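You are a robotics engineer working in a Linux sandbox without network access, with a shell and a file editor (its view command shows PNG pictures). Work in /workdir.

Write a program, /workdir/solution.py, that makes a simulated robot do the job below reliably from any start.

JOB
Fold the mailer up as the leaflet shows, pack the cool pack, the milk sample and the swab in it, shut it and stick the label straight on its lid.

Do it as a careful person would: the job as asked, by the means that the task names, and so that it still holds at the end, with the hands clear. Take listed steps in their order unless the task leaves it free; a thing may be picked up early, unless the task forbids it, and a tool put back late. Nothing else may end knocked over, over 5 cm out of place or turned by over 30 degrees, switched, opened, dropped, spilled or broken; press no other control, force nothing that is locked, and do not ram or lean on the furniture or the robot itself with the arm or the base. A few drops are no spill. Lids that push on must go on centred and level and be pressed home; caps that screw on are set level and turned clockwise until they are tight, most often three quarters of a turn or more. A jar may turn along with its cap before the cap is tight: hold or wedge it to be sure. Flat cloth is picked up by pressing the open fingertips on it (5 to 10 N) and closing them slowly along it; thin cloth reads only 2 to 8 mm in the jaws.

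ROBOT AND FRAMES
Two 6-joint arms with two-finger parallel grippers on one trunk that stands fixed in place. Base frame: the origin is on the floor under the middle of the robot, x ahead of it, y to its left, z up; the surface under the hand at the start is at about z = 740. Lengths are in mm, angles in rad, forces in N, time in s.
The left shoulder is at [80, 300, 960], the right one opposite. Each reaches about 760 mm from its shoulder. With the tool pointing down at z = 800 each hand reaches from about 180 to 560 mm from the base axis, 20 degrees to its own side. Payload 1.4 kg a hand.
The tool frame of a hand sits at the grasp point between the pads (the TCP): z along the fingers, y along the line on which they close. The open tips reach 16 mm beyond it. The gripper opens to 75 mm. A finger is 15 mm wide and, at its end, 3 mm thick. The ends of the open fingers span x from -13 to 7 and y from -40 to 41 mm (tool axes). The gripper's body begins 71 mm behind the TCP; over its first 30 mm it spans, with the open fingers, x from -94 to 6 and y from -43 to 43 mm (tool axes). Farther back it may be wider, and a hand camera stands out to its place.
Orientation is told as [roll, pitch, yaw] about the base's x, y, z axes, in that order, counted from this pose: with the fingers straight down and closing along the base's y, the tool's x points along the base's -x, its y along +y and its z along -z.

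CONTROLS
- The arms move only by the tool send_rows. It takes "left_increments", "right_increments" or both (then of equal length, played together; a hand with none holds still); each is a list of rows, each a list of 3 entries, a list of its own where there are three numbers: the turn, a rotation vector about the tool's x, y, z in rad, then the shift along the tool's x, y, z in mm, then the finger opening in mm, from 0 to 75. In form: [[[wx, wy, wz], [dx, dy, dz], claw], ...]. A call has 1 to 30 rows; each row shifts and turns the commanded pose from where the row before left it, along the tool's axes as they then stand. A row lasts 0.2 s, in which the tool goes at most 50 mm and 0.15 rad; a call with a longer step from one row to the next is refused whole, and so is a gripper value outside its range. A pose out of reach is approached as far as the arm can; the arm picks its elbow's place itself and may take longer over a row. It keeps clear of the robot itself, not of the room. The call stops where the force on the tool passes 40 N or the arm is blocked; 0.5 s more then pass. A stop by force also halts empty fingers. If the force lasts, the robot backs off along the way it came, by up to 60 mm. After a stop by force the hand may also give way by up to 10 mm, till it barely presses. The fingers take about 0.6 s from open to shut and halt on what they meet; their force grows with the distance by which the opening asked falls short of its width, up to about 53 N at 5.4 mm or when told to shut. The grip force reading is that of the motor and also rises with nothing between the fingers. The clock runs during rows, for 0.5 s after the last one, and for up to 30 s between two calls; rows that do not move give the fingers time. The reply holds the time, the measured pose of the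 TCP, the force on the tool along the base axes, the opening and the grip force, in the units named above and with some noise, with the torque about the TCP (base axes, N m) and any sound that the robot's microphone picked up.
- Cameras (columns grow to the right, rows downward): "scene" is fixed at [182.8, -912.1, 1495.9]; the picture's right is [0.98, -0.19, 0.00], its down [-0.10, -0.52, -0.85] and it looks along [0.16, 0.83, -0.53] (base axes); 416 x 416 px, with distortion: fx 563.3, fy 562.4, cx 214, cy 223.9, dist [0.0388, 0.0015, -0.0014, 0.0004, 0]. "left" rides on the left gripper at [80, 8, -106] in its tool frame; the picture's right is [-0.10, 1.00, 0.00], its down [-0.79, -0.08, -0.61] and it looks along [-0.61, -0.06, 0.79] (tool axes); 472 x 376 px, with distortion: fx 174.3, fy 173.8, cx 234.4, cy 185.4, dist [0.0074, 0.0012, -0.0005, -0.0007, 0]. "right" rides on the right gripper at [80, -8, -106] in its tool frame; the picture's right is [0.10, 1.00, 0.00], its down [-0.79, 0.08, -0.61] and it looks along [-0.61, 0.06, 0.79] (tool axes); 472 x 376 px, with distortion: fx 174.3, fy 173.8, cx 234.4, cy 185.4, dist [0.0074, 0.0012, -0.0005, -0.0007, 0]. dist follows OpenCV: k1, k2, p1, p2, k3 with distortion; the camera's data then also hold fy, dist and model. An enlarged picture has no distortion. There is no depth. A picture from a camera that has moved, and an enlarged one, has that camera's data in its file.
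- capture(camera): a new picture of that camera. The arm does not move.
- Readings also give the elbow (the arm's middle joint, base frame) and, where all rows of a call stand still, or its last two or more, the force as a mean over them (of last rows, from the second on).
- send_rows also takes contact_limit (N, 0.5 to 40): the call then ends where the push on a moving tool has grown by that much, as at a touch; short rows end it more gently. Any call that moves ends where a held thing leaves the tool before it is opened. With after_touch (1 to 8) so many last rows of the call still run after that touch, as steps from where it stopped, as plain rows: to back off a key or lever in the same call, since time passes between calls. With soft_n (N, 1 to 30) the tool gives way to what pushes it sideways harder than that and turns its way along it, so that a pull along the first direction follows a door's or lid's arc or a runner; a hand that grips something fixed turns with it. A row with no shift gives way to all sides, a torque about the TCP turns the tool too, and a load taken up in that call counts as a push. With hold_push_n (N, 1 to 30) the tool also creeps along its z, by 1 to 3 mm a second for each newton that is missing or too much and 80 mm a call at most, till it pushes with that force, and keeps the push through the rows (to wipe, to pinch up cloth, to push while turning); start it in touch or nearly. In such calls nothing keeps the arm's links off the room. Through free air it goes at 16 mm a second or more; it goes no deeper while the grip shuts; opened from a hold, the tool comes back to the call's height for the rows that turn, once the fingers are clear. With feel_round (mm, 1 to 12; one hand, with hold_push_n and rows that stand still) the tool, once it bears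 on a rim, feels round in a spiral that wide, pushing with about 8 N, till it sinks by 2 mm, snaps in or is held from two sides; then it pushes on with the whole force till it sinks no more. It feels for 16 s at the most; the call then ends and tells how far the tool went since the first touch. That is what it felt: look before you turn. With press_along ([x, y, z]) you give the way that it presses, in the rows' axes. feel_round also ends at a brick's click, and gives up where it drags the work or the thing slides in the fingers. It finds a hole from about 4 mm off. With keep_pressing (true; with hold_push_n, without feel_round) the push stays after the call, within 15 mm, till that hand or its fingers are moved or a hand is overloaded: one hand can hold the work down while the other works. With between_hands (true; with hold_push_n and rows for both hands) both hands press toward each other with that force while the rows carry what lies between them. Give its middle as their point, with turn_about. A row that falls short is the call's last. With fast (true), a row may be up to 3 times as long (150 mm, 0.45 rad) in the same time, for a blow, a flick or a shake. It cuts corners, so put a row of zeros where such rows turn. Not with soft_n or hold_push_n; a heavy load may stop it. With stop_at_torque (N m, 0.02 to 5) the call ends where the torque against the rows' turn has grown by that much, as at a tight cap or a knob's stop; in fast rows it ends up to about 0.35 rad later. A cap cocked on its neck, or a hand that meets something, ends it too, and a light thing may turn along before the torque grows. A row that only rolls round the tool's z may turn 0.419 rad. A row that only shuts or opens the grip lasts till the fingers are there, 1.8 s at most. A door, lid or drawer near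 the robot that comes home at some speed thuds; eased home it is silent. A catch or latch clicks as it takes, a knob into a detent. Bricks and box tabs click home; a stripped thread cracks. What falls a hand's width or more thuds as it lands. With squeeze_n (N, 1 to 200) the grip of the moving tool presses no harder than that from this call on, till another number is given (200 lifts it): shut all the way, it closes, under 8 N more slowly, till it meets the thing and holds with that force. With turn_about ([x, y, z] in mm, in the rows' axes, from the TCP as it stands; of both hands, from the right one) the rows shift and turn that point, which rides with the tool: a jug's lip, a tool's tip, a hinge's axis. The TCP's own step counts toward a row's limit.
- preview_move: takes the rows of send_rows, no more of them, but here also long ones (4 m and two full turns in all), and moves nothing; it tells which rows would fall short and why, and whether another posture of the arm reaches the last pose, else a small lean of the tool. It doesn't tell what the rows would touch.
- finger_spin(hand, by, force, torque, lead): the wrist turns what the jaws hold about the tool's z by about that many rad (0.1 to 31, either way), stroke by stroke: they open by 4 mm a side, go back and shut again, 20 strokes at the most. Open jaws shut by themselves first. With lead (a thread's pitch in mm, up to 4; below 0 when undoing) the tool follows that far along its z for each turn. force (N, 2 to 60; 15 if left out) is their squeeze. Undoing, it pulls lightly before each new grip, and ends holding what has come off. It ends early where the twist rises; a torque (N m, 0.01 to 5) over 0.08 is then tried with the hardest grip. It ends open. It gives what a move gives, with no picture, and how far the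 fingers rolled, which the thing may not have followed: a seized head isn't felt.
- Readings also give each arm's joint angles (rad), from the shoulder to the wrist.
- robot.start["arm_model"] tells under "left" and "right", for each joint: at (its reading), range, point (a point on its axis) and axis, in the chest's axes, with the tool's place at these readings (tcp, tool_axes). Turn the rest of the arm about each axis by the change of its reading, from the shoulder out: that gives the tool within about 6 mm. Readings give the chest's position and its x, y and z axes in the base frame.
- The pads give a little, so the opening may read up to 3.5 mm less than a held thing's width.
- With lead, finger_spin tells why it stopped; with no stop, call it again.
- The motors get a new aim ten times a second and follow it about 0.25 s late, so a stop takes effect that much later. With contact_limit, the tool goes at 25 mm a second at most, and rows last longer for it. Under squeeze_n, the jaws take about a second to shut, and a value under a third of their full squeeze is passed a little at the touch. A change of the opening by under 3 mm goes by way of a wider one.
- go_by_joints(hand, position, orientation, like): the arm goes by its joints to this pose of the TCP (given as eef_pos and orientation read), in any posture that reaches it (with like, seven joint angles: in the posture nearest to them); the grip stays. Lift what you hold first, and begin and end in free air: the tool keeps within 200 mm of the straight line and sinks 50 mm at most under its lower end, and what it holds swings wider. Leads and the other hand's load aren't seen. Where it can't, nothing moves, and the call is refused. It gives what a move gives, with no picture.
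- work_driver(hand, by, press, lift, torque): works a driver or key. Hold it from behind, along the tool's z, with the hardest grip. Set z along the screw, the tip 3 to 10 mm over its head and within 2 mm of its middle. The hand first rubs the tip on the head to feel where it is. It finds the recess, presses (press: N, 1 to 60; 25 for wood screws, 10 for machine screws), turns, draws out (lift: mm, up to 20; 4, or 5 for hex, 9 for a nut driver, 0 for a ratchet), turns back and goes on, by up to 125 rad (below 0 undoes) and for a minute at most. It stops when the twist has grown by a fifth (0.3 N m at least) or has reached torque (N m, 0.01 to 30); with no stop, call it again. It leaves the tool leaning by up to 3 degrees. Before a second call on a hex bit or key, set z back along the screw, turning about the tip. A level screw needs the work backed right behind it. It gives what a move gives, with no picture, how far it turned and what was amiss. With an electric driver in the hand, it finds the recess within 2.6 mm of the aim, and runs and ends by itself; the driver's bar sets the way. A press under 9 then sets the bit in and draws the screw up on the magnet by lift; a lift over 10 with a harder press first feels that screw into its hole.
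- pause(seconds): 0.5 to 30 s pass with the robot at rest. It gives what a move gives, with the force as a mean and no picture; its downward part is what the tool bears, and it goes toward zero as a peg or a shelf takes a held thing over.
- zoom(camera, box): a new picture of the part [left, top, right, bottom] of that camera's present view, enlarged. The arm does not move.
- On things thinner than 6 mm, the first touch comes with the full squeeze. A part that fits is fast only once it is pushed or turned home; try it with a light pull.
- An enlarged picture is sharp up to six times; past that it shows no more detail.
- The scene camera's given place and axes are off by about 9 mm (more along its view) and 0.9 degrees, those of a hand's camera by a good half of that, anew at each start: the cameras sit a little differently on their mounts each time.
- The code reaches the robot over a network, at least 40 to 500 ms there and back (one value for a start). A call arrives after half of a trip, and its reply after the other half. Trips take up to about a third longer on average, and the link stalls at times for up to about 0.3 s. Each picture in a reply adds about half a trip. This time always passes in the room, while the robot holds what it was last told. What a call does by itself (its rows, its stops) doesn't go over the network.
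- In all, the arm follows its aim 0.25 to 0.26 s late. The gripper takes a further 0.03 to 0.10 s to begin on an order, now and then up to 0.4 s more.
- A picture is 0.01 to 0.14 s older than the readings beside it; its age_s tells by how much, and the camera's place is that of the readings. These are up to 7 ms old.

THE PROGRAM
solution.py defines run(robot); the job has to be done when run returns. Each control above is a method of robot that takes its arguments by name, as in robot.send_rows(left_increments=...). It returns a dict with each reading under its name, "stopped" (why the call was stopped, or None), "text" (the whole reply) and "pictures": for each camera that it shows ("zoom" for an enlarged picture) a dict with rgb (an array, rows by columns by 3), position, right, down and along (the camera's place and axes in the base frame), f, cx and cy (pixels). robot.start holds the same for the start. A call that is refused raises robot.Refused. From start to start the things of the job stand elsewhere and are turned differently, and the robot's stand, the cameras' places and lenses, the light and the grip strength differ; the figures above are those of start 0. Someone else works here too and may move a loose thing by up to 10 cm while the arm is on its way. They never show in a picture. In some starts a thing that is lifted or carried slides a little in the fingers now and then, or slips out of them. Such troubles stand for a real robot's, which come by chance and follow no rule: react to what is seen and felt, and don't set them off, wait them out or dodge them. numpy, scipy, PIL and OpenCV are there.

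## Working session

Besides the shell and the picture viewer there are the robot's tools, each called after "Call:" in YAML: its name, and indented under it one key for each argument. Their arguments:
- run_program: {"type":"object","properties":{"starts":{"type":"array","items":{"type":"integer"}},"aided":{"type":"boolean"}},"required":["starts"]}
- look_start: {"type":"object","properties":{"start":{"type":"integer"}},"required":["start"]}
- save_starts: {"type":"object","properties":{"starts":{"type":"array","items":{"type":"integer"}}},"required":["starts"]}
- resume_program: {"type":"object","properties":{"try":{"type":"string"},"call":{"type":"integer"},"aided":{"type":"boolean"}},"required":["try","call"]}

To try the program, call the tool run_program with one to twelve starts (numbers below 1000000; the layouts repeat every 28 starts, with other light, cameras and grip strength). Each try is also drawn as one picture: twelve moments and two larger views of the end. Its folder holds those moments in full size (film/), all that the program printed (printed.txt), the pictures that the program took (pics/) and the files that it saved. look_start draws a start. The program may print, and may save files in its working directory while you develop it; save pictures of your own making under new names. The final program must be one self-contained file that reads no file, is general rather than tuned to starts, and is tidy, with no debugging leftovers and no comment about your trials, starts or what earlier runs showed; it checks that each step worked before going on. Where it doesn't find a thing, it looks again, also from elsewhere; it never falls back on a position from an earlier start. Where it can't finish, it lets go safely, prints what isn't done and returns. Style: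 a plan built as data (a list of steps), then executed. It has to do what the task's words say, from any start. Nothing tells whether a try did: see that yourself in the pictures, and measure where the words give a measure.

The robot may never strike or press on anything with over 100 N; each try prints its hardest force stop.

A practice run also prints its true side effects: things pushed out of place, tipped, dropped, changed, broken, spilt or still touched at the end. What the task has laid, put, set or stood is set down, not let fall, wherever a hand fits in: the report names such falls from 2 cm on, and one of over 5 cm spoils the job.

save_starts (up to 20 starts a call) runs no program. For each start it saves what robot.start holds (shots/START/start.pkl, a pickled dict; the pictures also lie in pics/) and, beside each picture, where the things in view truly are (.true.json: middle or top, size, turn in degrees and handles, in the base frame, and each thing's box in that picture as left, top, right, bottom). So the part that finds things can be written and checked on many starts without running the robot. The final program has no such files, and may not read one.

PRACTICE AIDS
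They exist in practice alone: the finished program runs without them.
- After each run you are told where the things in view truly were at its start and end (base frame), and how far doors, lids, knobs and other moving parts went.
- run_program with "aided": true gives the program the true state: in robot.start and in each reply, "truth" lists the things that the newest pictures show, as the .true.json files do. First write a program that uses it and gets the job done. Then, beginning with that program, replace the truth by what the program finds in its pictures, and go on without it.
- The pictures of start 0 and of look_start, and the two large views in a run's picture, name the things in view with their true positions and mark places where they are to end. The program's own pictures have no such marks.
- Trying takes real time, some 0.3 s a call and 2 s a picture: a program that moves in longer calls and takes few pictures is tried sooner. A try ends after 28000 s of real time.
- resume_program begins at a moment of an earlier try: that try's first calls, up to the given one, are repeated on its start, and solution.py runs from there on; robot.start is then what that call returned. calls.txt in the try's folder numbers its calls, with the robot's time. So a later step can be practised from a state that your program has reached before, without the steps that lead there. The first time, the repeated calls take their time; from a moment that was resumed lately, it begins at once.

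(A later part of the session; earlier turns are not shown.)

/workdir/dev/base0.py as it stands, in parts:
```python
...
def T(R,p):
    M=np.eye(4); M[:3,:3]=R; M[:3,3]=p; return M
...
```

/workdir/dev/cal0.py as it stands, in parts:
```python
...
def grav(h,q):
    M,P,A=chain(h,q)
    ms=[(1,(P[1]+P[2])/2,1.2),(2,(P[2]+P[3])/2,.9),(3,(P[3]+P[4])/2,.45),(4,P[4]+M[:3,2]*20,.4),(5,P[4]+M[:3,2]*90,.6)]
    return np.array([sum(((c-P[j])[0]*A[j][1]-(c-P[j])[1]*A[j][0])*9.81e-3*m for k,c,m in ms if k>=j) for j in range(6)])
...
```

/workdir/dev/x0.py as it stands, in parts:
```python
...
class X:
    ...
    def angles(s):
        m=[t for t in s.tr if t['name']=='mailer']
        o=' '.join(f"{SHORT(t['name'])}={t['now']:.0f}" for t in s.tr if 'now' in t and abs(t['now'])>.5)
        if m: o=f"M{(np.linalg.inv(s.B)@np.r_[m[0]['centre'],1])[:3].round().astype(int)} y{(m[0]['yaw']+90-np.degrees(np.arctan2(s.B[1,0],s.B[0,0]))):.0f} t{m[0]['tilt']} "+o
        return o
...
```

Call:
run_program:
  starts: [10,12,19,22]
  aided: true

```text
start 10: the program crashed; ended at 18 s after 6 calls; force stops 0; side effects: ms box is still touched; picture: runs/022_start10/film.png
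truly, at the start (base frame, mm): mailer middle [320.0, -18.0, 741.0], turned -105.0 degrees; cool pack middle [420.0, 240.0, 750.0], turned 73.0 degrees; mailer inside top [324.0, -19.0, 743.0], turned -105.0 degrees; milk sample middle [519.0, 135.0, 757.0], turned -55.0 degrees; swab middle [599.0, 239.0, 748.0], turned -113.0 degrees; label middle [535.0, -385.0, 815.0], turned -75.0 degrees; mailer right outer wall middle [289.0, -135.0, 741.0], turned to -0.0 degrees (shut 90.0, open 0.0); mailer right wall top middle [280.0, -168.0, 741.0], turned to 0.0 degrees (shut 90.0, open 0.0); mailer right back ear middle [376.0, -150.0, 741.0], turned to 0.0 degrees (shut 90.0, open 0.0); mailer right inner wall middle [271.0, -200.0, 741.0], turned to 0.0 degrees (shut 90.0, open 0.0); mailer right front ear middle [206.0, -105.0, 741.0], turned to -0.0 degrees (shut 90.0, open 0.0); mailer back wall middle [407.0, -41.0, 741.0], turned to -0.0 degrees (shut 90.0, open 0.0); mailer front wall middle [234.0, 5.0, 741.0], turned to 0.0 degrees (shut 90.0, open 0.0); mailer right lid wing middle [466.0, -163.0, 741.0], turned to 0.0 degrees (shut 90.0, open 0.0); mailer left front ear middle [264.0, 115.0, 741.0], turned to -0.0 degrees (shut 90.0, open 0.0); mailer lid middle [492.0, -64.0, 741.0], turned to -0.0 degrees (shut 90.0, open 0.0)
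truly, at the end (base frame, mm): mailer middle [350.0, 2.0, 741.0], turned -97.0 degrees; cool pack middle [424.0, 263.0, 750.0], turned 75.0 degrees; mailer inside top [354.0, 1.0, 743.0], turned -97.0 degrees; milk sample middle [519.0, 135.0, 757.0], turned -55.0 degrees; swab middle [599.0, 239.0, 748.0], turned -113.0 degrees; label middle [535.0, -385.0, 815.0], turned -75.0 degrees; mailer back wall middle [439.0, -8.0, 741.0], turned to 0.0 degrees (shut 90.0, open 0.0); mailer left outer wall middle [364.0, 123.0, 742.0], turned to 0.1 degrees (shut 90.0, open 0.0); mailer left back ear middle [451.0, 105.0, 741.0], turned to 0.0 degrees (shut 90.0, open 0.0); mailer right outer wall middle [336.0, -119.0, 742.0], turned to 0.0 degrees (shut 90.0, open 0.0); mailer right front ear middle [250.0, -101.0, 742.0], turned to 0.0 degrees (shut 90.0, open 0.0); mailer left wall top middle [368.0, 156.0, 742.0], turned to 0.1 degrees (shut 90.0, open 0.0); mailer front wall middle [262.0, 12.0, 742.0], turned to 0.0 degrees (shut 90.0, open 0.0); mailer right wall top middle [332.0, -152.0, 742.0], turned to 0.1 degrees (shut 90.0, open 0.0); mailer right back ear middle [425.0, -121.0, 742.0], turned to 0.0 degrees (shut 90.0, open 0.0); mailer left front ear middle [275.0, 125.0, 742.0], turned to 0.0 degrees (shut 90.0, open 0.0)
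truly, parts that move: mailer right outer wall turns from 90 (shut) to 0 (open) degrees: -0 at the start, -0 to -0 on the way, 0 at the end; mailer right wall top turns from 90 (shut) to 0 (open) degrees: 0 at the start, 0 to 0.1 on the way, 0.1 at the end; mailer right back ear turns from 90 (shut) to 0 (open) degrees: 0 at the start, 0 to 0.1 on the way, 0 at the end; mailer right inner wall turns from 90 (shut) to 0 (open) degrees: 0 at the start, 0 to 0 on the way, 0 at the end; mailer right front ear turns from 90 (shut) to 0 (open) degrees: -0 at the start, -0 to -0 on the way, 0 at the end; mailer back wall turns from 90 (shut) to 0 (open) degrees: -0 at the start, -0 to -0 on the way, 0 at the end; mailer front wall turns from 90 (shut) to 0 (open) degrees: 0 at the start, 0 to 0 on the way, 0 at the end; mailer right lid wing turns from 90 (shut) to 0 (open) degrees: 0 at the start, 0 to 0 on the way, 0 at the end
Traceback (most recent call last):
  File "solution.py", line 11, in run
    P,K=lift(x,'right','left',H,e,61,O,46,N)
        ~~~~^^^^^^^^^^^^^^^^^^^^^^^^^^^^^^^^
  File "/workdir/dev/x1.py", line 72, in lift
    go(x,h,'down',[(out+UP*max(20,x.tip(h,True)[2,3]),O,0,Z),(out+UP*10,)],v=25); go(x,h,'down',[(out+UP,)],v=6)
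    ~~^^^^^^^^^^^^^^^^^^^^^^^^^^^^^^^^^^^^^^^^^^^^^^^^^^^^^^^^^^^^^^^^^^^^^^^^^^
  File "/workdir/dev/x1.py", line 5, in go
    def go(x,h,tag,W,**k): return x.move(tag,**{h:W},**k)
                                  ~~~~~~^^^^^^^^^^^^^^^^^
  File "/workdir/dev/x0.py", line 68, in move
    if 'out of reach' in r['text']: raise Exception('short '+tag)
                                    ^^^^^^^^^^^^^^^^^^^^^^^^^^^^^
Exception: short down

start 12: the program crashed; ended at 17 s after 6 calls; force stops 0; side effects: ms box is still touched; picture: runs/022_start12/film.png
truly, at the start (base frame, mm): mailer middle [355.0, 21.0, 741.0], turned -73.0 degrees; cool pack middle [363.0, 416.0, 750.0], turned -104.0 degrees; mailer inside top [359.0, 22.0, 743.0], turned -73.0 degrees; milk sample middle [533.0, 256.0, 757.0], turned 48.0 degrees; swab middle [436.0, 261.0, 748.0], turned 73.0 degrees; label middle [440.0, -296.0, 815.0], turned -96.0 degrees; black lead middle [338.0, -480.0, 743.0]; mailer left inner wall middle [299.0, 201.0, 741.0], turned to 0.0 degrees (shut 90.0, open 0.0); mailer left wall top middle [309.0, 170.0, 741.0], turned to 0.0 degrees (shut 90.0, open 0.0); mailer left outer wall middle [319.0, 137.0, 741.0], turned to -0.0 degrees (shut 90.0, open 0.0); mailer left back ear middle [405.0, 156.0, 741.0], turned to 0.0 degrees (shut 90.0, open 0.0); black plug middle [457.0, -446.0, 746.0], turned -90.0 degrees; mailer left front ear middle [237.0, 104.0, 741.0], turned to -0.0 degrees (shut 90.0, open 0.0); label feeder middle [478.0, -300.0, 777.0], turned -96.0 degrees; red lead middle [338.0, -590.0, 743.0]; black plug middle [457.0, -514.0, 746.0], turned -90.0 degrees
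truly, at the end (base frame, mm): mailer middle [362.0, 12.0, 741.0], turned -86.0 degrees; cool pack middle [363.0, 416.0, 750.0], turned -104.0 degrees; mailer inside top [366.0, 12.0, 743.0], turned -86.0 degrees; milk sample middle [533.0, 256.0, 757.0], turned 48.0 degrees; swab middle [436.0, 261.0, 748.0], turned 73.0 degrees; label middle [440.0, -296.0, 815.0], turned -96.0 degrees; mailer back wall middle [451.0, 18.0, 741.0], turned to 0.0 degrees (shut 90.0, open 0.0); mailer left outer wall middle [353.0, 133.0, 741.0], turned to 0.0 degrees (shut 90.0, open 0.0); mailer left back ear middle [441.0, 132.0, 742.0], turned to 0.1 degrees (shut 90.0, open 0.0); mailer right front ear middle [282.0, -108.0, 742.0], turned to 0.1 degrees (shut 90.0, open 0.0); mailer front wall middle [273.0, 5.0, 742.0], turned to 0.1 degrees (shut 90.0, open 0.0); mailer right outer wall middle [371.0, -109.0, 742.0], turned to 0.0 degrees (shut 90.0, open 0.0); mailer left wall top middle [350.0, 167.0, 742.0], turned to 0.1 degrees (shut 90.0, open 0.0); mailer right wall top middle [373.0, -143.0, 742.0], turned to 0.1 degrees (shut 90.0, open 0.0); mailer left front ear middle [265.0, 118.0, 742.0], turned to 0.0 degrees (shut 90.0, open 0.0); mailer left inner wall middle [348.0, 200.0, 742.0], turned to 0.1 degrees (shut 90.0, open 0.0)
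truly, parts that move: mailer left inner wall turns from 90 (shut) to 0 (open) degrees: 0 at the start, 0 to 0.1 on the way, 0.1 at the end; mailer left wall top turns from 90 (shut) to 0 (open) degrees: 0 at the start, 0 to 0.1 on the way, 0.1 at the end; mailer left outer wall turns from 90 (shut) to 0 (open) degrees: -0 at the start, -0 to -0 on the way, 0 at the end; mailer left back ear turns from 90 (shut) to 0 (open) degrees: 0 at the start, 0 to 0.1 on the way, 0.1 at the end; mailer left front ear turns from 90 (shut) to 0 (open) degrees: -0 at the start, -0 to 0.1 on the way, 0 at the end; mailer right outer wall turns from 90 (shut) to 0 (open) degrees: -0 at the start, -0 to -0 on the way, 0 at the end; mailer right wall top turns from 90 (shut) to 0 (open) degrees: 0 at the start, 0 to 0.1 on the way, 0.1 at the end; mailer right inner wall turns from 90 (shut) to 0 (open) degrees: 0 at the start, 0 to 0 on the way, 0 at the end
Traceback (most recent call last):
  File "solution.py", line 11, in run
    P,K=lift(x,'right','left',H,e,61,O,46,N)
        ~~~~^^^^^^^^^^^^^^^^^^^^^^^^^^^^^^^^
  File "/workdir/dev/x1.py", line 72, in lift
    go(x,h,'down',[(out+UP*max(20,x.tip(h,True)[2,3]),O,0,Z),(out+UP*10,)],v=25); go(x,h,'down',[(out+UP,)],v=6)
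    ~~^^^^^^^^^^^^^^^^^^^^^^^^^^^^^^^^^^^^^^^^^^^^^^^^^^^^^^^^^^^^^^^^^^^^^^^^^^
  File "/workdir/dev/x1.py", line 5, in go
    def go(x,h,tag,W,**k): return x.move(tag,**{h:W},**k)
                                  ~~~~~~^^^^^^^^^^^^^^^^^
  File "/workdir/dev/x0.py", line 68, in move
    if 'out of reach' in r['text']: raise Exception('short '+tag)
                                    ^^^^^^^^^^^^^^^^^^^^^^^^^^^^^
Exception: short down

start 19: the program crashed; ended at 17 s after 6 calls; force stops 0; side effects: ms box is still touched; picture: runs/022_start19/film.png
truly, at the start (base frame, mm): mailer middle [331.0, -69.0, 741.0], turned -103.0 degrees; cool pack middle [279.0, 256.0, 750.0], turned 86.0 degrees; mailer inside top [335.0, -70.0, 743.0], turned -103.0 degrees; milk sample middle [407.0, 241.0, 757.0], turned -34.0 degrees; swab middle [545.0, 206.0, 748.0], turned 131.0 degrees; label middle [422.0, -390.0, 815.0], turned -106.0 degrees; mailer front wall middle [244.0, -49.0, 741.0], turned to 0.0 degrees (shut 90.0, open 0.0); mailer right outer wall middle [304.0, -188.0, 741.0], turned to -0.0 degrees (shut 90.0, open 0.0); mailer back wall middle [419.0, -89.0, 741.0], turned to -0.0 degrees (shut 90.0, open 0.0); mailer right front ear middle [220.0, -160.0, 741.0], turned to -0.0 degrees (shut 90.0, open 0.0); mailer right wall top middle [297.0, -221.0, 741.0], turned to 0.0 degrees (shut 90.0, open 0.0); mailer right back ear middle [392.0, -200.0, 741.0], turned to 0.0 degrees (shut 90.0, open 0.0); mailer left inner wall middle [373.0, 115.0, 741.0], turned to 0.0 degrees (shut 90.0, open 0.0); mailer left front ear middle [271.0, 61.0, 741.0], turned to -0.0 degrees (shut 90.0, open 0.0); mailer left outer wall middle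 [358.0, 49.0, 741.0], turned to -0.0 degrees (shut 90.0, open 0.0); mailer left wall top middle [366.0, 82.0, 741.0], turned to 0.0 degrees (shut 90.0, open 0.0)
truly, at the end (base frame, mm): mailer middle [357.0, -7.0, 741.0], turned -94.0 degrees; cool pack middle [279.0, 256.0, 750.0], turned 86.0 degrees; mailer inside top [361.0, -7.0, 743.0], turned -94.0 degrees; milk sample middle [407.0, 241.0, 757.0], turned -34.0 degrees; swab middle [545.0, 206.0, 748.0], turned 131.0 degrees; label middle [422.0, -390.0, 815.0], turned -106.0 degrees; mailer back wall middle [446.0, -12.0, 741.0], turned to 0.0 degrees (shut 90.0, open 0.0); mailer left outer wall middle [364.0, 115.0, 742.0], turned to 0.1 degrees (shut 90.0, open 0.0); mailer left back ear middle [452.0, 101.0, 742.0], turned to 0.0 degrees (shut 90.0, open 0.0); mailer right outer wall middle [349.0, -128.0, 742.0], turned to 0.0 degrees (shut 90.0, open 0.0); mailer front wall middle [268.0, -1.0, 742.0], turned to 0.1 degrees (shut 90.0, open 0.0); mailer right front ear middle [261.0, -114.0, 742.0], turned to 0.1 degrees (shut 90.0, open 0.0); mailer left wall top middle [366.0, 148.0, 742.0], turned to 0.2 degrees (shut 90.0, open 0.0); mailer right wall top middle [347.0, -162.0, 742.0], turned to 0.2 degrees (shut 90.0, open 0.0); mailer left front ear middle [276.0, 112.0, 742.0], turned to 0.0 degrees (shut 90.0, open 0.0); mailer left inner wall middle [369.0, 182.0, 742.0], turned to 0.0 degrees (shut 90.0, open 0.0)
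truly, parts that move: mailer front wall turns from 90 (shut) to 0 (open) degrees: 0 at the start, 0 to 0.1 on the way, 0.1 at the end; mailer right outer wall turns from 90 (shut) to 0 (open) degrees: -0 at the start, -0 to -0 on the way, 0 at the end; mailer back wall turns from 90 (shut) to 0 (open) degrees: -0 at the start, -0 to -0 on the way, 0 at the end; mailer right front ear turns from 90 (shut) to 0 (open) degrees: -0 at the start, -0 to 0.1 on the way, 0.1 at the end; mailer right wall top turns from 90 (shut) to 0 (open) degrees: 0 at the start, 0 to 0.2 on the way, 0.2 at the end; mailer right back ear turns from 90 (shut) to 0 (open) degrees: 0 at the start, 0 to 0.1 on the way, 0.1 at the end; mailer left inner wall turns from 90 (shut) to 0 (open) degrees: 0 at the start, 0 to 0 on the way, 0 at the end; mailer left front ear turns from 90 (shut) to 0 (open) degrees: -0 at the start, -0 to -0 on the way, 0 at the end
Traceback (most recent call last):
  File "solution.py", line 11, in run
    P,K=lift(x,'right','left',H,e,61,O,46,N)
        ~~~~^^^^^^^^^^^^^^^^^^^^^^^^^^^^^^^^
  File "/workdir/dev/x1.py", line 72, in lift
    go(x,h,'down',[(out+UP*max(20,x.tip(h,True)[2,3]),O,0,Z),(out+UP*10,)],v=25); go(x,h,'down',[(out+UP,)],v=6)
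    ~~^^^^^^^^^^^^^^^^^^^^^^^^^^^^^^^^^^^^^^^^^^^^^^^^^^^^^^^^^^^^^^^^^^^^^^^^^^
  File "/workdir/dev/x1.py", line 5, in go
    def go(x,h,tag,W,**k): return x.move(tag,**{h:W},**k)
                                  ~~~~~~^^^^^^^^^^^^^^^^^
  File "/workdir/dev/x0.py", line 68, in move
    if 'out of reach' in r['text']: raise Exception('short '+tag)
                                    ^^^^^^^^^^^^^^^^^^^^^^^^^^^^^
Exception: short down

start 22: the program crashed; ended at 16 s after 6 calls; force stops 0; side effects: ms box is still touched; picture: runs/022_start22/film.png
truly, at the start (base frame, mm): mailer middle [349.0, -43.0, 741.0], turned -87.0 degrees; cool pack middle [464.0, 271.0, 750.0], turned -148.0 degrees; mailer inside top [353.0, -42.0, 743.0], turned -87.0 degrees; milk sample middle [408.0, 379.0, 757.0], turned -151.0 degrees; swab middle [607.0, 174.0, 748.0], turned -168.0 degrees; label middle [401.0, -408.0, 815.0], turned -126.0 degrees; mailer left inner wall middle [339.0, 146.0, 741.0], turned to 0.0 degrees (shut 90.0, open 0.0); mailer front wall middle [260.0, -47.0, 741.0], turned to -0.0 degrees (shut 90.0, open 0.0); mailer left wall top middle [341.0, 113.0, 741.0], turned to 0.0 degrees (shut 90.0, open 0.0); mailer right front ear middle [267.0, -161.0, 741.0], turned to -0.0 degrees (shut 90.0, open 0.0); mailer left outer wall middle [343.0, 79.0, 741.0], turned to -0.0 degrees (shut 90.0, open 0.0); mailer left front ear middle [255.0, 66.0, 741.0], turned to -0.0 degrees (shut 90.0, open 0.0); mailer left back ear middle [431.0, 76.0, 741.0], turned to 0.0 degrees (shut 90.0, open 0.0); mailer right outer wall middle [355.0, -164.0, 741.0], turned to -0.0 degrees (shut 90.0, open 0.0); mailer right wall top middle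 [357.0, -198.0, 741.0], turned to 0.0 degrees (shut 90.0, open 0.0); mailer back wall middle [439.0, -38.0, 741.0], turned to -0.0 degrees (shut 90.0, open 0.0)
truly, at the end (base frame, mm): mailer middle [363.0, 3.0, 741.0], turned -90.0 degrees; cool pack middle [464.0, 271.0, 750.0], turned -148.0 degrees; mailer inside top [367.0, 3.0, 743.0], turned -90.0 degrees; milk sample middle [408.0, 379.0, 757.0], turned -151.0 degrees; swab middle [607.0, 174.0, 748.0], turned -168.0 degrees; label middle [401.0, -408.0, 815.0], turned -126.0 degrees; mailer back wall middle [452.0, 3.0, 741.0], turned to 0.0 degrees (shut 90.0, open 0.0); mailer left outer wall middle [362.0, 124.0, 741.0], turned to 0.0 degrees (shut 90.0, open 0.0); mailer left back ear middle [450.0, 117.0, 741.0], turned to 0.0 degrees (shut 90.0, open 0.0); mailer right outer wall middle [363.0, -119.0, 742.0], turned to 0.1 degrees (shut 90.0, open 0.0); mailer right front ear middle [275.0, -112.0, 742.0], turned to 0.0 degrees (shut 90.0, open 0.0); mailer front wall middle [273.0, 2.0, 742.0], turned to 0.0 degrees (shut 90.0, open 0.0); mailer left wall top middle [362.0, 158.0, 742.0], turned to 0.1 degrees (shut 90.0, open 0.0); mailer right wall top middle [364.0, -153.0, 742.0], turned to 0.1 degrees (shut 90.0, open 0.0); mailer left front ear middle [274.0, 116.0, 742.0], turned to 0.0 degrees (shut 90.0, open 0.0); mailer left inner wall middle [361.0, 191.0, 742.0], turned to -0.0 degrees (shut 90.0, open 0.0)
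truly, parts that move: mailer left inner wall turns from 90 (shut) to 0 (open) degrees: 0 at the start, 0 to 0 on the way, -0 at the end; mailer front wall turns from 90 (shut) to 0 (open) degrees: -0 at the start, -0 to -0 on the way, 0 at the end; mailer left wall top turns from 90 (shut) to 0 (open) degrees: 0 at the start, 0 to 0.1 on the way, 0.1 at the end; mailer right front ear turns from 90 (shut) to 0 (open) degrees: -0 at the start, -0 to -0 on the way, 0 at the end; mailer left outer wall turns from 90 (shut) to 0 (open) degrees: -0 at the start, -0 to -0 on the way, 0 at the end; mailer left front ear turns from 90 (shut) to 0 (open) degrees: -0 at the start, -0 to -0 on the way, 0 at the end; mailer left back ear turns from 90 (shut) to 0 (open) degrees: 0 at the start, 0 to 0 on the way, 0 at the end; mailer right outer wall turns from 90 (shut) to 0 (open) degrees: -0 at the start, -0 to 0.1 on the way, 0.1 at the end
Traceback (most recent call last):
  File "solution.py", line 11, in run
    P,K=lift(x,'right','left',H,e,61,O,46,N)
        ~~~~^^^^^^^^^^^^^^^^^^^^^^^^^^^^^^^^
  File "/workdir/dev/x1.py", line 72, in lift
    go(x,h,'down',[(out+UP*max(20,x.tip(h,True)[2,3]),O,0,Z),(out+UP*10,)],v=25); go(x,h,'down',[(out+UP,)],v=6)
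    ~~^^^^^^^^^^^^^^^^^^^^^^^^^^^^^^^^^^^^^^^^^^^^^^^^^^^^^^^^^^^^^^^^^^^^^^^^^^
  File "/workdir/dev/x1.py", line 5, in go
    def go(x,h,tag,W,**k): return x.move(tag,**{h:W},**k)
                                  ~~~~~~^^^^^^^^^^^^^^^^^
  File "/workdir/dev/x0.py", line 68, in move
    if 'out of reach' in r['text']: raise Exception('short '+tag)
                                    ^^^^^^^^^^^^^^^^^^^^^^^^^^^^^
Exception: short down
```

```bash
cd /workdir; for d in runs/022*; do echo $d; grep -v -E ' (pre|press|drag|tohold|down|pic) ' $d/log.txt; done
```

```text
runs/022_start10
B [350.1 1.8 740. ] -6.458349996522986
5 hold l[31.7 41.8 -2.6] e[-3.3 3.8 -3.1] F[1 0 -29][0 0 -22] g0.0 | M[0 0 1] y-1 t0 
 !! ['right hand out of reach, approached as far as the arm can: row 5 (row 5: the arm would meet the other arm; short by 14.0 mm and 0.105 rad)']
runs/022_start12
B [361.7 11.7 740. ] 4.325693244020561
5 hold l[32.4 42.9 -2. ] e[-2.6 4.9 -2.5] F[0 1 -28][0 0 -23] g0.0 | M[0 0 1] y-0 t0 
 !! ['right hand out of reach, approached as far as the arm can: row 7 (row 7: the arm would meet the other arm; short by 12.0 mm and 0.105 rad)']
runs/022_start19
B [356.6 -6.6 740. ] -3.5998184369220403
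5 hold l[31.3 42.2 -2.6] e[-3.7 4.2 -3.1] F[-1 -1 -29][0 0 -22] g0.0 | M[0 0 1] y-0 t0 
 !! ['right hand out of reach, approached as far as the arm can: row 5 (row 5: the arm would meet the other arm; short by 8.0 mm and 0.07 rad)']
runs/022_start22
B [362.7 2.6 740. ] 0.37721697891979755
5 hold l[31.3 42.9 -2.3] e[-3.7 4.9 -2.8] F[0 -1 -28][0 0 -23] g0.0 | M[0 0 1] y-0 t0 
 !! ['right hand out of reach, approached as far as the arm can: row 5 (row 5: the arm would meet the other arm; short by 5.0 mm and 0.035 rad)']
```

```bash
cd /workdir; mkdir -p src; cat > src/a_geometry.py <<'E'
"""Fold a mailer, pack it, shut it and label it.

Lengths are in mm, forces in N, angles in degrees unless they are joint angles or
rotation vectors.  The mailer's frame has its origin on the table under the middle of
the floor panel, u toward the lid, v to the left and z up.
"""
from collections import namedtuple

import cv2
import numpy as np
from scipy.ndimage import gaussian_filter, map_coordinates
from scipy.optimize import least_squares
from scipy.spatial import cKDTree
from scipy.spatial.transform import Rotation


class Trouble(Exception):
    """Something did not go as the step needs it."""


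# ---------------------------------------------------------------- geometry

def vec(*values):
    return np.array(values, float)


U, V, UP, NONE = vec(1, 0, 0), vec(0, 1, 0), vec(0, 0, 1), vec(0, 0, 0)
TABLE = 740.0


def sin(degrees):
    return np.sin(np.radians(degrees))


def cos(degrees):
    return np.cos(np.radians(degrees))


def wrap(degrees, period=360):
    return (degrees + period / 2) % period - period / 2


def norm(v):
    return float(np.linalg.norm(v))


def unit(v):
    return np.asarray(v, float) / max(norm(v), 1e-9)


def rot(rotvec):
    return cv2.Rodrigues(np.asarray(rotvec, float))[0]


def rotvec_of(R):
    return Rotation.from_matrix(R).as_rotvec()


def about(axis, degrees):
    return rot(axis * np.radians(degrees))


def pose(p=NONE, R=np.eye(3)):
    M = np.eye(4)
    M[:3, :3], M[:3, 3] = R, p
    return M


def inverse(M):
    return pose(-M[:3, 3] @ M[:3, :3], M[:3, :3].T)


def apply(M, points):
    return np.asarray(points, float) @ M[:3, :3].T + M[:3, 3]


def twist(x):
    return pose(x[3:6], rot(x[:3]))


def blend(A, B, t):
    turn = rotvec_of(A[:3, :3].T @ B[:3, :3])
    return pose(A[:3, 3] * (1 - t) + B[:3, 3] * t, A[:3, :3] @ rot(turn * t))


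def on_table(x, y, yaw):
    return pose((x, y, TABLE), about(UP, yaw))


def heading(M):
    return np.degrees(np.arctan2(M[1, 0], M[0, 0]))


FINGERS_DOWN = np.diag([-1.0, 1, -1])


def stance(yaw=0, lean_u=0, lean_v=0):
    """Fingers down, turned by yaw, with the hand's body leaning toward +u and +v."""
    up = unit([np.tan(np.radians(lean_u)), np.tan(np.radians(lean_v)), 1])
    lean = rot(unit(np.cross(UP, up)) * np.arccos(up[2]))
    return lean @ about(UP, yaw) @ FINGERS_DOWN


def spaced(a, b, step):
    """Points from a to b, both included, at most step apart."""
    return np.linspace(a, b, int(np.ceil(norm(np.subtract(b, a)) / step)) + 1)


def within(polygon, points):
    """Which of the points lie in the polygon."""
    a, b = polygon, np.roll(polygon, -1, 0)
    x, y = points[:, :1], points[:, 1:2]
    slope = (b[:, 0] - a[:, 0]) / (b[:, 1] - a[:, 1] + 1e-9)
    crossed = ((a[:, 1] > y) != (b[:, 1] > y)) & (x < a[:, 0] + (y - a[:, 1]) * slope)
    return crossed.sum(1) % 2 == 1


def sleeve(sections, step):
    """Points on a solid given by rectangles (z, x0, x1, y0, y1)."""
    points = []
    for lower, upper in zip(sections, sections[1:]):
        for z, x0, x1, y0, y1 in spaced(lower, upper, step):
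            corners = np.array([(x0, y0, z), (x1, y0, z), (x1, y1, z), (x0, y1, z)])
            points += [spaced(a, b, step) for a, b in zip(corners, np.roll(corners, 1, 0))]
    for z, x0, x1, y0, y1 in (sections[0], sections[-1]):
        points += [spaced((x0, y, z), (x1, y, z), step) for y in spaced(y0, y1, step)]
    return np.vstack(points)


def block(length, width, height, step=10):
    """Points on a box that stands on the origin."""
    return sleeve([(z, -length / 2, length / 2, -width / 2, width / 2) for z in (0, height)], step)


E
cat > src/b_arm.py <<'E'
# ---------------------------------------------------------------- the arms

FOREARM, FOREARM_BEND = np.hypot(245, 60), np.arctan2(60, 245)
JOINT_LOW = vec(-2.583, -1.536, 0.035, -1.536, 0.035, -2.059)
JOINT_HIGH = vec(3.019, 2.059, 3.054, 1.536, 3.107, 2.059)
JOINT_STIFFNESS = vec(300, 300, 300, 13, 13, 11)
JOINT_PLAY = vec(3, 4, 5, 6, 5, 6)
TCP_TO_TIP = pose((0, 0, 16))
CAMERA_PLACE = vec(86, -8, -130)


def finger_points(side, step):
    """One shut finger, seen from the fingertips."""
    sections = [(0, -5, 2.5), (-16, -19, 5), (-24, -25, 6.5), (-46, -43, 16), (-68, -94, 25)]
    return sleeve([(z, x, min(6, 5 - z / 16), 0, y * side) for z, x, y in sections], step)


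class Arm:
    """Kinematics of one arm, what it was last told, and where that truly puts its fingertips."""

    FINGERS = {(side, fine): finger_points(side, 2 if fine else 7)
               for side in (1, -1) for fine in (True, False)}

    def __init__(self, name):
        self.name, self.side = name, 1 if name == "left" else -1
        self.faults = FAULTS_USUAL.copy()
        self.sent = self.aim = None
        self.push, self.grip = NONE, 75.0
        x, y, z = CAMERA_PLACE * (1, self.side, 1)
        self.body = np.vstack([
            sleeve([(-68, -94, 6, -43, 43), (-98, -94, 6, -43, 43)], 9),
            sleeve([(-98, -72, -16, -28, 28), (-205, -72, -16, -28, 28)], 9),
            sleeve([(z + 22, x - 22, x + 5, y - 22, y + 22), (z - 25, x - 5, x + 30, y - 22, y + 22)], 9),
            spaced((-16, y, -125), (x, y, z - 15), 6)])
        self.trees = {}

    def chain(self, q):
        """Tool pose, joint points and joint axes at these joint angles."""
        s = self.side
        R1 = rot(UP * -s * q[0])
        R2, R3, R4 = (R1 @ rot(V * a) for a in np.cumsum(q[1:4]))
        R6 = R4 @ rot(U * -s * (q[4] - np.pi / 2)) @ rot(UP * -s * q[5])
        points = np.cumsum([(60, 300 * s, 960), 20 * R1[:, 0], 264 * R2[:, 2],
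                            R3 @ (-60, 0, 245), 74 * R4[:, 2], NONE], 0)
        axes = np.array([-s * UP, R1[:, 1], R1[:, 1], R1[:, 1], -s * R4[:, 0], -s * R6[:, 2]])
        return pose(points[5] + R6 @ (44, 0, 166.3), R6), points, axes

    def joints(self, M, margin=-1.0):
        """Joint angles for a tool pose; Trouble if they come nearer to a limit than margin."""
        s, x, z = self.side, M[:3, 0], M[:3, 2]
        wrist = M[:3, 3] - 166.3 * z - 44 * x - (60, 300 * s, 960)
        out = unit(wrist * (1, 1, 0))
        pitch = np.arctan2(z @ out, z[2]) % (2 * np.pi)
        r, h = wrist @ out - 20 - 74 * np.sin(pitch), wrist[2] - 74 * np.cos(pitch)
        elbow = np.arccos(np.clip((r * r + h * h - 264 ** 2 - FOREARM ** 2) / (528 * FOREARM), -1, 1))
        shoulder = np.arctan2(r, h) - np.arctan2(FOREARM * np.sin(elbow), 264 + FOREARM * np.cos(elbow))
        x0 = np.cos(pitch) * out - np.sin(pitch) * UP
        q = vec(-s * np.arctan2(out[1], out[0]), shoulder, elbow + FOREARM_BEND,
                pitch - shoulder - elbow - FOREARM_BEND,
                np.pi / 2 + s * np.arcsin(np.clip(z[1] * out[0] - z[0] * out[1], -1, 1)),
                -s * np.arctan2(x @ np.cross(z, x0), x @ x0))
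        if min((q - JOINT_LOW).min(), (JOINT_HIGH - q).min(), elbow - 0.1) < margin:
            raise Trouble(f"the {self.name} hand can't reach {M[:3, 3].round()}")
        return q

    def weight(self, q):
        """Torque of the arm's own weight on each joint."""
        M, points, axes = self.chain(q)
        places = np.vstack([(points[1:4] + points[2:5]) / 2, points[4] + np.outer((20, 90), M[:3, 2])])
        moments = (places - points[:, None]) * vec(1.2, 0.9, 0.45, 0.4, 0.6)[:, None] * 9.81e-3
        moments = (moments * (np.arange(1, 6) >= np.arange(6)[:, None])[..., None]).sum(1)
        return moments[:, 0] * axes[:, 1] - moments[:, 1] * axes[:, 0]

    def true_tool(self, q, faults=None, weight=None):
        """Where the tool truly is when the joints read q."""
        faults = self.faults if faults is None else faults
        weight = self.weight(q) if weight is None else weight
        stand = pose((300, 0, 800)) @ twist(faults[18:24]) @ pose((-300, 0, -800))
        return stand @ self.chain(q + faults[:6] + faults[12:18] * weight)[0]

    def true_tip(self, read):
        return self.true_tool(self.joints(read)) @ TCP_TO_TIP

    def levers(self, q):
        """Joint torque for each newton at the fingertips."""
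        M, points, axes = self.chain(q)
        return np.cross(axes, (apply(M, (0, 0, 16)) - points) / 1000)

    def command(self, tip, push):
        """The pose to ask for, so that the soft arm holds its tips at tip while pushing."""
        read = tip @ inverse(TCP_TO_TIP)
        for _ in range(3):
            read = tip @ inverse(self.true_tip(read)) @ read
        q = self.joints(read, 0.0)
        return self.chain(q + self.levers(q) @ push / JOINT_STIFFNESS)[0]

    def felt(self, read):
        """The push at the fingertips, told by how far the joints have given way."""
        q = self.joints(read)
        give = self.levers(q) / (JOINT_STIFFNESS * JOINT_PLAY)[:, None]
        return np.linalg.lstsq(give, (self.joints(self.sent) - q) / JOINT_PLAY, rcond=None)[0]

    def fingers(self, grip, fine=False):
        return np.vstack([self.FINGERS[side, fine] + V * side * grip / 2 for side in (1, -1)])

    def hand(self, grip):
        return np.vstack([self.fingers(grip), self.body])

    def links(self, tip):
        """Points along the middle of the forearm and the wrist."""
        points = self.chain(self.joints(tip @ inverse(TCP_TO_TIP)))[1]
        return np.vstack([spaced(points[2], points[3], 25), spaced(points[3], points[4], 25)])

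    def gap(self, tip, grip, points):
        """Distance from the hand and forearm to the nearest of the points."""
        grip = 5 * round(grip / 5)
        if grip not in self.trees:
            self.trees[grip] = cKDTree(self.hand(grip))
        to_hand = self.trees[grip].query(apply(inverse(tip), points), distance_upper_bound=60)[0]
        to_links = cKDTree(self.links(tip)).query(points, distance_upper_bound=100)[0] - 38
        return min(to_hand.min(), to_links.min(), 60)

    def outline(self, tip, grip):
        """Points on the hand and forearm, as an obstacle for the other arm."""
        round_links = self.links(tip)[:, None] + 36 * np.vstack([np.eye(3), -np.eye(3)])
        return np.vstack([apply(tip, self.hand(grip)[::3]), round_links.reshape(-1, 3)])


# What an arm's readings are off by: joint offsets, camera mount, sag under weight, stand.
FAULTS_USUAL = np.r_[np.zeros(12), 0, 0.001, 0, 0.011, 0, 0, np.zeros(6)]
FAULTS_SPREAD = np.r_[[0.05] * 6, [0.007] * 3, 4, 4, 8,
                      0.001, 0.002, 0.003, 0.008, 0.005, 0.001, [0.005] * 3, [8] * 3]


E
cat > src/c_mailer.py <<'E'
# ---------------------------------------------------------------- the mailer

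CARD = 2.8
CREASE_STIFFNESS = 0.022    # N mm for each mm of crease and each degree from its rest

Panel = namedtuple("Panel", "parent hinge out crease outline")


def mirrored(half):
    return half + [(u, -v) for u, v in reversed(half) if v]


def blank_panels():
    """Each panel as it lies in the flat blank; it folds up about hinge, across out."""
    notch = [(-109, 0), (-110.5, 5.5), (-114.5, 9.5), (-120, 11)]
    tuck_corner = [(273, 76), (281, 74.5), (288, 70), (292.5, 63), (294, 55)]
    panels = {
        "floor": (None, NONE, U, 0, mirrored([(-59, 90.6), (59, 90.6)])),
        "front": ("floor", -59 * U, -U, 177, mirrored(notch + [(-120, 88.5), (-59, 88.5)])),
        "back": ("floor", 59 * U, U, 177, mirrored([(59, 88.5), (120, 88.5)])),
        "lid": ("back", 120 * U, U, 162, mirrored([(120, 81), (235, 81)])),
        "tuck": ("lid", 235 * U, U, 152, mirrored([(235, 76)] + tuck_corner))}
    ear = [(62, 87.6), (118, 87.6), (116, 119), (101.5, 143.5), (66, 143.5), (62, 139.5)]
    wing = [(124.5, 79.5), (126.5, 90), (131, 99), (141, 110), (156, 122), (175, 132.5),
            (213.5, 132.5), (231, 79.5)]
    for s in (1, -1):
        for name, parent, u, v, crease, outline in [
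                ("front ear", "front", -90, 87.6, 56, [(-u, v) for u, v in ear]),
                ("back ear", "back", 90, 87.6, 56, ear),
                ("wing", "lid", 185, 79.5, 106, wing),
                ("outer", "floor", 0, 90.6, 122, [(-61, 90.6), (61, 90.6), (61, 151.3), (-61, 151.3)]),
                ("top", ("outer", s), 0, 151.3, 122, [(-59, 151.3), (59, 151.3), (57, 158.8), (-57, 158.8)]),
                ("inner", ("top", s), 0, 158.8, 114, [(-57, 158.8), (57, 158.8), (54, 219.5), (-54, 219.5)])]:
            panels[name, s] = (parent, vec(u, v * s, 0), V * s, crease, [(u, v * s) for u, v in outline])
    return {name: Panel(parent, hinge + UP * CARD / 2, out, crease, np.array(outline, float))
            for name, (parent, hinge, out, crease, outline) in panels.items()}


PANELS = blank_panels()


def panel_points(outline, step=8):
    grid = np.stack(np.meshgrid(*(spaced(lo, hi, step) for lo, hi in zip(outline.min(0), outline.max(0)))), -1)
    grid = grid.reshape(-1, 2)
    rim = [spaced(a, b, step) for a, b in zip(outline, np.roll(outline, 1, 0))]
    flat = np.vstack([grid[within(outline, grid)]] + rim)
    return np.c_[flat, np.full(len(flat), CARD / 2)]


class Mailer:
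    """Where the mailer lies, and how far each of its panels is folded."""

    POINTS = {name: panel_points(panel.outline) for name, panel in PANELS.items()}

    def __init__(self, place, angles=None):
        self.place = place
        self.angles = dict.fromkeys(PANELS, 0.0) | (angles or {})

    def bent(self, angles):
        return Mailer(self.place, self.angles | angles)

    def frame(self, name):
        """Takes a point of the flat blank on this panel to the mailer's frame."""
        panel = PANELS[name]
        if panel.parent is None:
            return np.eye(4)
        R = about(np.cross(panel.out, UP), self.angles[name])
        return self.frame(panel.parent) @ pose(panel.hinge - R @ panel.hinge, R)

    def points(self, without=()):
        return np.vstack([apply(self.place @ self.frame(name), points)
                          for name, points in self.POINTS.items() if name not in without])


E
cat > src/d_rig.py <<'E'
# ---------------------------------------------------------------- moving

# A waypoint of the fingertips; what is left out stays as it was.
At = namedtuple("At", "p R grip push", defaults=(None,) * 4)

ARM_GAP, THING_GAP = 30, 12


class Rig:
    """Moves the fingertips along waypoints, and finds free routes between them."""

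    def __init__(self, robot):
        self.robot, self.reading = robot, robot.start
        self.left, self.right = Arm("left"), Arm("right")
        self.arm = {1: self.left, -1: self.right}
        for arm in self.arm.values():
            self.take_stock(arm)

    def call(self, name, **arguments):
        try:
            reply = getattr(self.robot, name)(**arguments)
        except self.robot.Refused as refusal:
            raise Trouble(f"{name} was refused: {refusal}")
        if "left_eef_pos" in reply:
            self.reading = reply
        return reply

    def read(self, arm):
        turn = Rotation.from_euler("xyz", self.reading[arm.name + "_orientation"])
        return pose(self.reading[arm.name + "_eef_pos"], turn.as_matrix() @ FINGERS_DOWN)

    def tip(self, arm):
        return arm.true_tip(self.read(arm))

    def felt(self, arm):
        return arm.felt(self.read(arm))

    def width(self, arm):
        return self.reading[arm.name + "_gripper_width"]

    def take_stock(self, arm):
        arm.sent, arm.aim, arm.push = self.read(arm), self.tip(arm), NONE

    def wait(self, seconds):
        self.call("pause", seconds=seconds)

    def move(self, paths, frame=np.eye(4), step=30, **options):
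        """Plays each arm's waypoints (given in frame) together, step mm in a row at most."""
        states = {arm: [(arm.aim, arm.grip, arm.push)] for arm in paths}
        for i in range(max(map(len, paths.values()))):
            legs, count = {}, 1
            for arm, path in paths.items():
                at, (tip, grip, push) = path[min(i, len(path) - 1)], states[arm][-1]
                goal = (pose(tip[:3, 3] if at.p is None else apply(frame, at.p),
                             tip[:3, :3] if at.R is None else frame[:3, :3] @ at.R),
                        grip if at.grip is None else at.grip,
                        push if at.push is None else frame[:3, :3] @ at.push)
                legs[arm] = (tip, grip, push) + goal
                count = max(count, norm(goal[0][:3, 3] - tip[:3, 3]) / step, norm(goal[2] - push) / 3,
                            norm(rotvec_of(tip[:3, :3].T @ goal[0][:3, :3])) / 0.11)
            for t in np.linspace(0, 1, int(np.ceil(count - 1e-6)) + 1)[1:]:
                for arm, (A, g0, f0, B, g1, f1) in legs.items():
                    states[arm].append((blend(A, B, t), g0 + (g1 - g0) * t, f0 + (f1 - f0) * t))
        self.play({arm: [(arm.command(tip, push), tip, grip, push) for tip, grip, push in row[1:]]
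                   for arm, row in states.items()}, options)

    def play(self, states, options):
        for first in range(0, len(next(iter(states.values()))), 30):
            rows = {}
            for arm, row in states.items():
                rows[arm.name + "_increments"] = increments = []
                for sent, arm.aim, arm.grip, arm.push in row[first:first + 30]:
                    change, arm.sent = inverse(arm.sent) @ sent, sent
                    increments.append([rotvec_of(change[:3, :3]).tolist(), change[:3, 3].tolist(),
                                       float(arm.grip)])
            reply = self.call("send_rows", **rows, **options)
            if reply["stopped"] or "out of reach" in reply["text"]:
                for arm in states:
                    self.take_stock(arm)
                raise Trouble(f"a move ended early ({reply['stopped'] or 'out of reach'})")

    def room(self, arm, tip, grip, things, other):
        """By how much a pose clears the other arm, the things and the table."""
        try:
            arm.joints(tip @ inverse(TCP_TO_TIP), 0.03)
        except Trouble:
            return np.full(3, -100.0)
        return vec(arm.gap(tip, grip, other) - ARM_GAP, arm.gap(tip, grip, things) - THING_GAP,
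                   apply(tip, arm.hand(grip)[::7])[:, 2].min() - TABLE - THING_GAP)

    def route(self, arm, goal, grip, things):
        """The shortest of many tried routes that is no tighter than its own ends."""
        partner, start = self.arm[-arm.side], arm.aim
        other, grip = partner.outline(partner.aim, partner.grip), max(grip, arm.grip)
        ends = [np.minimum(self.room(arm, M, grip, things, other), 0) for M in (start, goal)]

        def tightness(route, worst_allowed):
            worst = 0
            for A, B in zip([start] + route, route):
                turn = norm(rotvec_of(A[:3, :3].T @ B[:3, :3]))
                for t in np.linspace(0, 1, 2 + int(norm(B[:3, 3] - A[:3, 3]) / 14 + turn / 0.12))[1:]:
                    M = blend(A, B, t)
                    near = [room for room, end in zip(ends, (start, goal)) if norm(M[:3, 3] - end[:3, 3]) < 70]
                    allowed = np.min(near + [NONE], 0) - 2
                    worst = max(worst, (allowed - self.room(arm, M, grip, things, other)).max())
                    if worst > worst_allowed:
                        return worst
            return worst

        def length(route):
            return sum(norm(B[:3, 3] - A[:3, 3]) + 150 * norm(rotvec_of(A[:3, :3].T @ B[:3, :3]))
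                       for A, B in zip([start] + route, route))

        chance, routes = np.random.default_rng(0), [[goal]]
        for _ in range(250):
            leave, arrive = (pose(UP * chance.choice([0, 40, 80, 130])) @ M @ pose(-UP * chance.choice([0, 40, 80]))
                             for M in (start, goal))
            middle = blend(leave, arrive, chance.random())
            middle[:3, 3] = blend(leave, arrive, chance.random())[:3, 3]
            middle[:3, 3] += chance.normal((-20, 50 * arm.side, 30), 50) * chance.choice([0, 1, 2])
            routes.append([leave, middle, arrive, goal])
        best, least = None, 6
        for route in sorted(routes, key=length):
            tight = tightness(route, least)
            if tight < least:
                best, least = route, tight
            if least <= 0:
                break
        if best is None:
            raise Trouble(f"no free route for the {arm.name} hand")
        return best

    def travel(self, arm, goal, grip, things):
        route = self.route(arm, goal, grip, things)
        self.move({arm: [At(M[:3, 3], M[:3, :3], grip, NONE) for M in route]})


E
cat > tmp/build.py <<'E'
import glob
s=''.join(open(f).read() for f in sorted(glob.glob('/workdir/src/*.py')))
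open('/workdir/dev/sol.py','w').write(s.rstrip()+'\n')
E
python tmp/build.py; cat > tmp/a.py <<'E'
import sys; sys.path.insert(0,'/workdir/dev')
from sol import *
import base0,cal0,pickle,time
a=Arm('right'); q=np.array([.8,.5,1.3,1.2,1.4,.7])
print(abs(a.chain(q)[0]-base0.chain('right',q)[0]).max(),abs(a.joints(a.chain(q)[0])-q).max(),abs(a.weight(q)-cal0.grav('right',q)).max())
for st in(22,19,12,10):
    H=pickle.load(open(f'/workdir/runs/022_start{st}/hist.pkl','rb')); cmd,g,B,aim,F=H[5]
    L,R=Arm('left'),a; C=pickle.load(open('/workdir/dev/calib.pkl','rb')); R.faults=C[st,'right'][0]
    lean={22:-2,10:-2,12:-7,19:3}[st]
    A=aim['right']@TCP_TO_TIP; G=B@pose((-128.5,35,(inverse(B)@A)[2,3]),stance(90,lean))
    n=int(np.ceil(norm(rotvec_of(A[:3,:3].T@G[:3,:3]))/.11)); t=time.time()
    for lt in (cmd['left']@TCP_TO_TIP,):
        print(st,[round(R.gap(R.command(blend(A,G,k/n),NONE)@TCP_TO_TIP,0,L.outline(lt,0))) for k in range(1,n+1)],time.time()-t)
E
python tmp/a.py
```

```text
5.684341886080802e-14 6.661338147750939e-16 2.7755575615628914e-17
22 [50, 40, 30, 22, 25, 27, 27, 24, 22, 20, 31, 28, 28, 30, 35] 0.05105733871459961
19 [47, 37, 28, 19, 24, 27, 28, 26, 25, 24, 17, 14, 15, 17] 0.04363393783569336
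12 [60, 49, 39, 38, 39, 40, 39, 40, 38, 37, 39, 49, 52, 50, 51, 57] 0.0493624210357666
10 [47, 38, 24, 13, 16, 17, 15, 15, 18, 25, 24, 24, 26, 26] 0.04400277137756348
```

```bash
cd /workdir; cat > solution.py <<'E'
import sys; sys.path.insert(0,'/workdir/dev')
from sol import *
import pickle,re
def run(robot):
    g=Rig(robot); L,R=g.left,g.right; rng=np.random.default_rng(1); out=[]
    for a in (L,R): a.faults=0*a.faults; g.take_stock(a)
    g.move({R:[At(vec(330,-250,960),stance(0),0)]})
    for yaw,lu,lv,w in((-50,0,20,0),(0,-25,0,75),(-90,0,0,0),(20,0,25,0),(-30,-20,-15,0)):
        g.move({L:[At(vec(370,30,830),stance(yaw,lu,lv),w)]}); g.wait(.5)
        if yaw in(-50,-90): g.call('zoom',camera='scene',box=[100,90,330,320])
        for i in range(110):
            O=stance(rng.uniform(-40,110),rng.uniform(-30,20),rng.uniform(-30,10)); d=unit(vec(rng.normal(),-abs(rng.normal()),rng.normal()*.2))
            c=vec(370,30,830)+rng.normal(0,30,3); S=pose(c+d*230,O); G=pose(c,O)
            try:
                for t in np.linspace(0,1,8): R.joints(blend(S,G,t)@inverse(TCP_TO_TIP),.05)
            except Trouble: continue
            W=[R.sent,pose(vec(330,-220,830),O),S@inverse(TCP_TO_TIP),G@inverse(TCP_TO_TIP)]
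            rows=[[rotvec_of((inverse(A)@B)[:3,:3]).tolist(),(inverse(A)@B)[:3,3].tolist(),0] for A,B in zip(W,W[1:])]
            r=robot.preview_move(right_increments=rows)
            out.append((g.read(L),L.sent,w,W,r['text']))
    pickle.dump(out,open('out.pkl','wb'))
E
```

```text
(no output)
```

Call:
run_program:
  starts: [22]

```text
start 22: the program ran to its end; ended at 93 s after 394 calls; force stops 0; side effects: none; picture: runs/023_start22/film.png
truly, at the start (base frame, mm): mailer middle [349.0, -43.0, 741.0], turned -87.0 degrees; cool pack middle [464.0, 271.0, 750.0], turned -148.0 degrees; mailer inside top [353.0, -42.0, 743.0], turned -87.0 degrees; milk sample middle [408.0, 379.0, 757.0], turned -151.0 degrees; swab middle [607.0, 174.0, 748.0], turned -168.0 degrees; label middle [401.0, -408.0, 815.0], turned -126.0 degrees; mailer left inner wall middle [339.0, 146.0, 741.0], turned to 0.0 degrees (shut 90.0, open 0.0); mailer front wall middle [260.0, -47.0, 741.0], turned to -0.0 degrees (shut 90.0, open 0.0); mailer left wall top middle [341.0, 113.0, 741.0], turned to 0.0 degrees (shut 90.0, open 0.0); mailer right front ear middle [267.0, -161.0, 741.0], turned to -0.0 degrees (shut 90.0, open 0.0); mailer left outer wall middle [343.0, 79.0, 741.0], turned to -0.0 degrees (shut 90.0, open 0.0); mailer left front ear middle [255.0, 66.0, 741.0], turned to -0.0 degrees (shut 90.0, open 0.0); mailer left back ear middle [431.0, 76.0, 741.0], turned to 0.0 degrees (shut 90.0, open 0.0); mailer right outer wall middle [355.0, -164.0, 741.0], turned to -0.0 degrees (shut 90.0, open 0.0); mailer right wall top middle [357.0, -198.0, 741.0], turned to 0.0 degrees (shut 90.0, open 0.0); mailer back wall middle [439.0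, -38.0, 741.0], turned to -0.0 degrees (shut 90.0, open 0.0)
truly, at the end (base frame, mm): mailer middle [349.0, -43.0, 741.0], turned -87.0 degrees; cool pack middle [464.0, 271.0, 750.0], turned -148.0 degrees; mailer inside top [353.0, -42.0, 743.0], turned -87.0 degrees; milk sample middle [408.0, 379.0, 757.0], turned -151.0 degrees; swab middle [607.0, 174.0, 748.0], turned -168.0 degrees; label middle [401.0, -408.0, 815.0], turned -126.0 degrees; mailer left outer wall middle [343.0, 79.0, 741.0], turned to -0.0 degrees (shut 90.0, open 0.0); mailer left back ear middle [431.0, 76.0, 741.0], turned to 0.0 degrees (shut 90.0, open 0.0); mailer left wall top middle [341.0, 113.0, 741.0], turned to 0.0 degrees (shut 90.0, open 0.0); mailer back wall middle [439.0, -38.0, 741.0], turned to -0.0 degrees (shut 90.0, open 0.0); mailer left front ear middle [255.0, 66.0, 741.0], turned to -0.0 degrees (shut 90.0, open 0.0); mailer left inner wall middle [339.0, 146.0, 741.0], turned to 0.0 degrees (shut 90.0, open 0.0); mailer front wall middle [260.0, -47.0, 741.0], turned to -0.0 degrees (shut 90.0, open 0.0); mailer left lid wing middle [522.0, 69.0, 741.0], turned to 0.0 degrees (shut 90.0, open 0.0); mailer lid middle [526.0, -33.0, 741.0], turned to -0.0 degrees (shut 90.0, open 0.0); mailer right outer wall middle [355.0, -164.0, 741.0], turned to -0.0 degrees (shut 90.0, open 0.0)
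truly, parts that move: mailer left inner wall turns from 90 (shut) to 0 (open) degrees: 0 at the start, 0 to 0 on the way, 0 at the end; mailer front wall turns from 90 (shut) to 0 (open) degrees: -0 at the start, -0 to -0 on the way, -0 at the end; mailer left wall top turns from 90 (shut) to 0 (open) degrees: 0 at the start, 0 to 0 on the way, 0 at the end; mailer right front ear turns from 90 (shut) to 0 (open) degrees: -0 at the start, -0 to -0 on the way, -0 at the end; mailer left outer wall turns from 90 (shut) to 0 (open) degrees: -0 at the start, -0 to -0 on the way, -0 at the end; mailer left front ear turns from 90 (shut) to 0 (open) degrees: -0 at the start, -0 to -0 on the way, -0 at the end; mailer left back ear turns from 90 (shut) to 0 (open) degrees: 0 at the start, 0 to 0 on the way, 0 at the end; mailer right outer wall turns from 90 (shut) to 0 (open) degrees: -0 at the start, -0 to -0 on the way, -0 at the end
```

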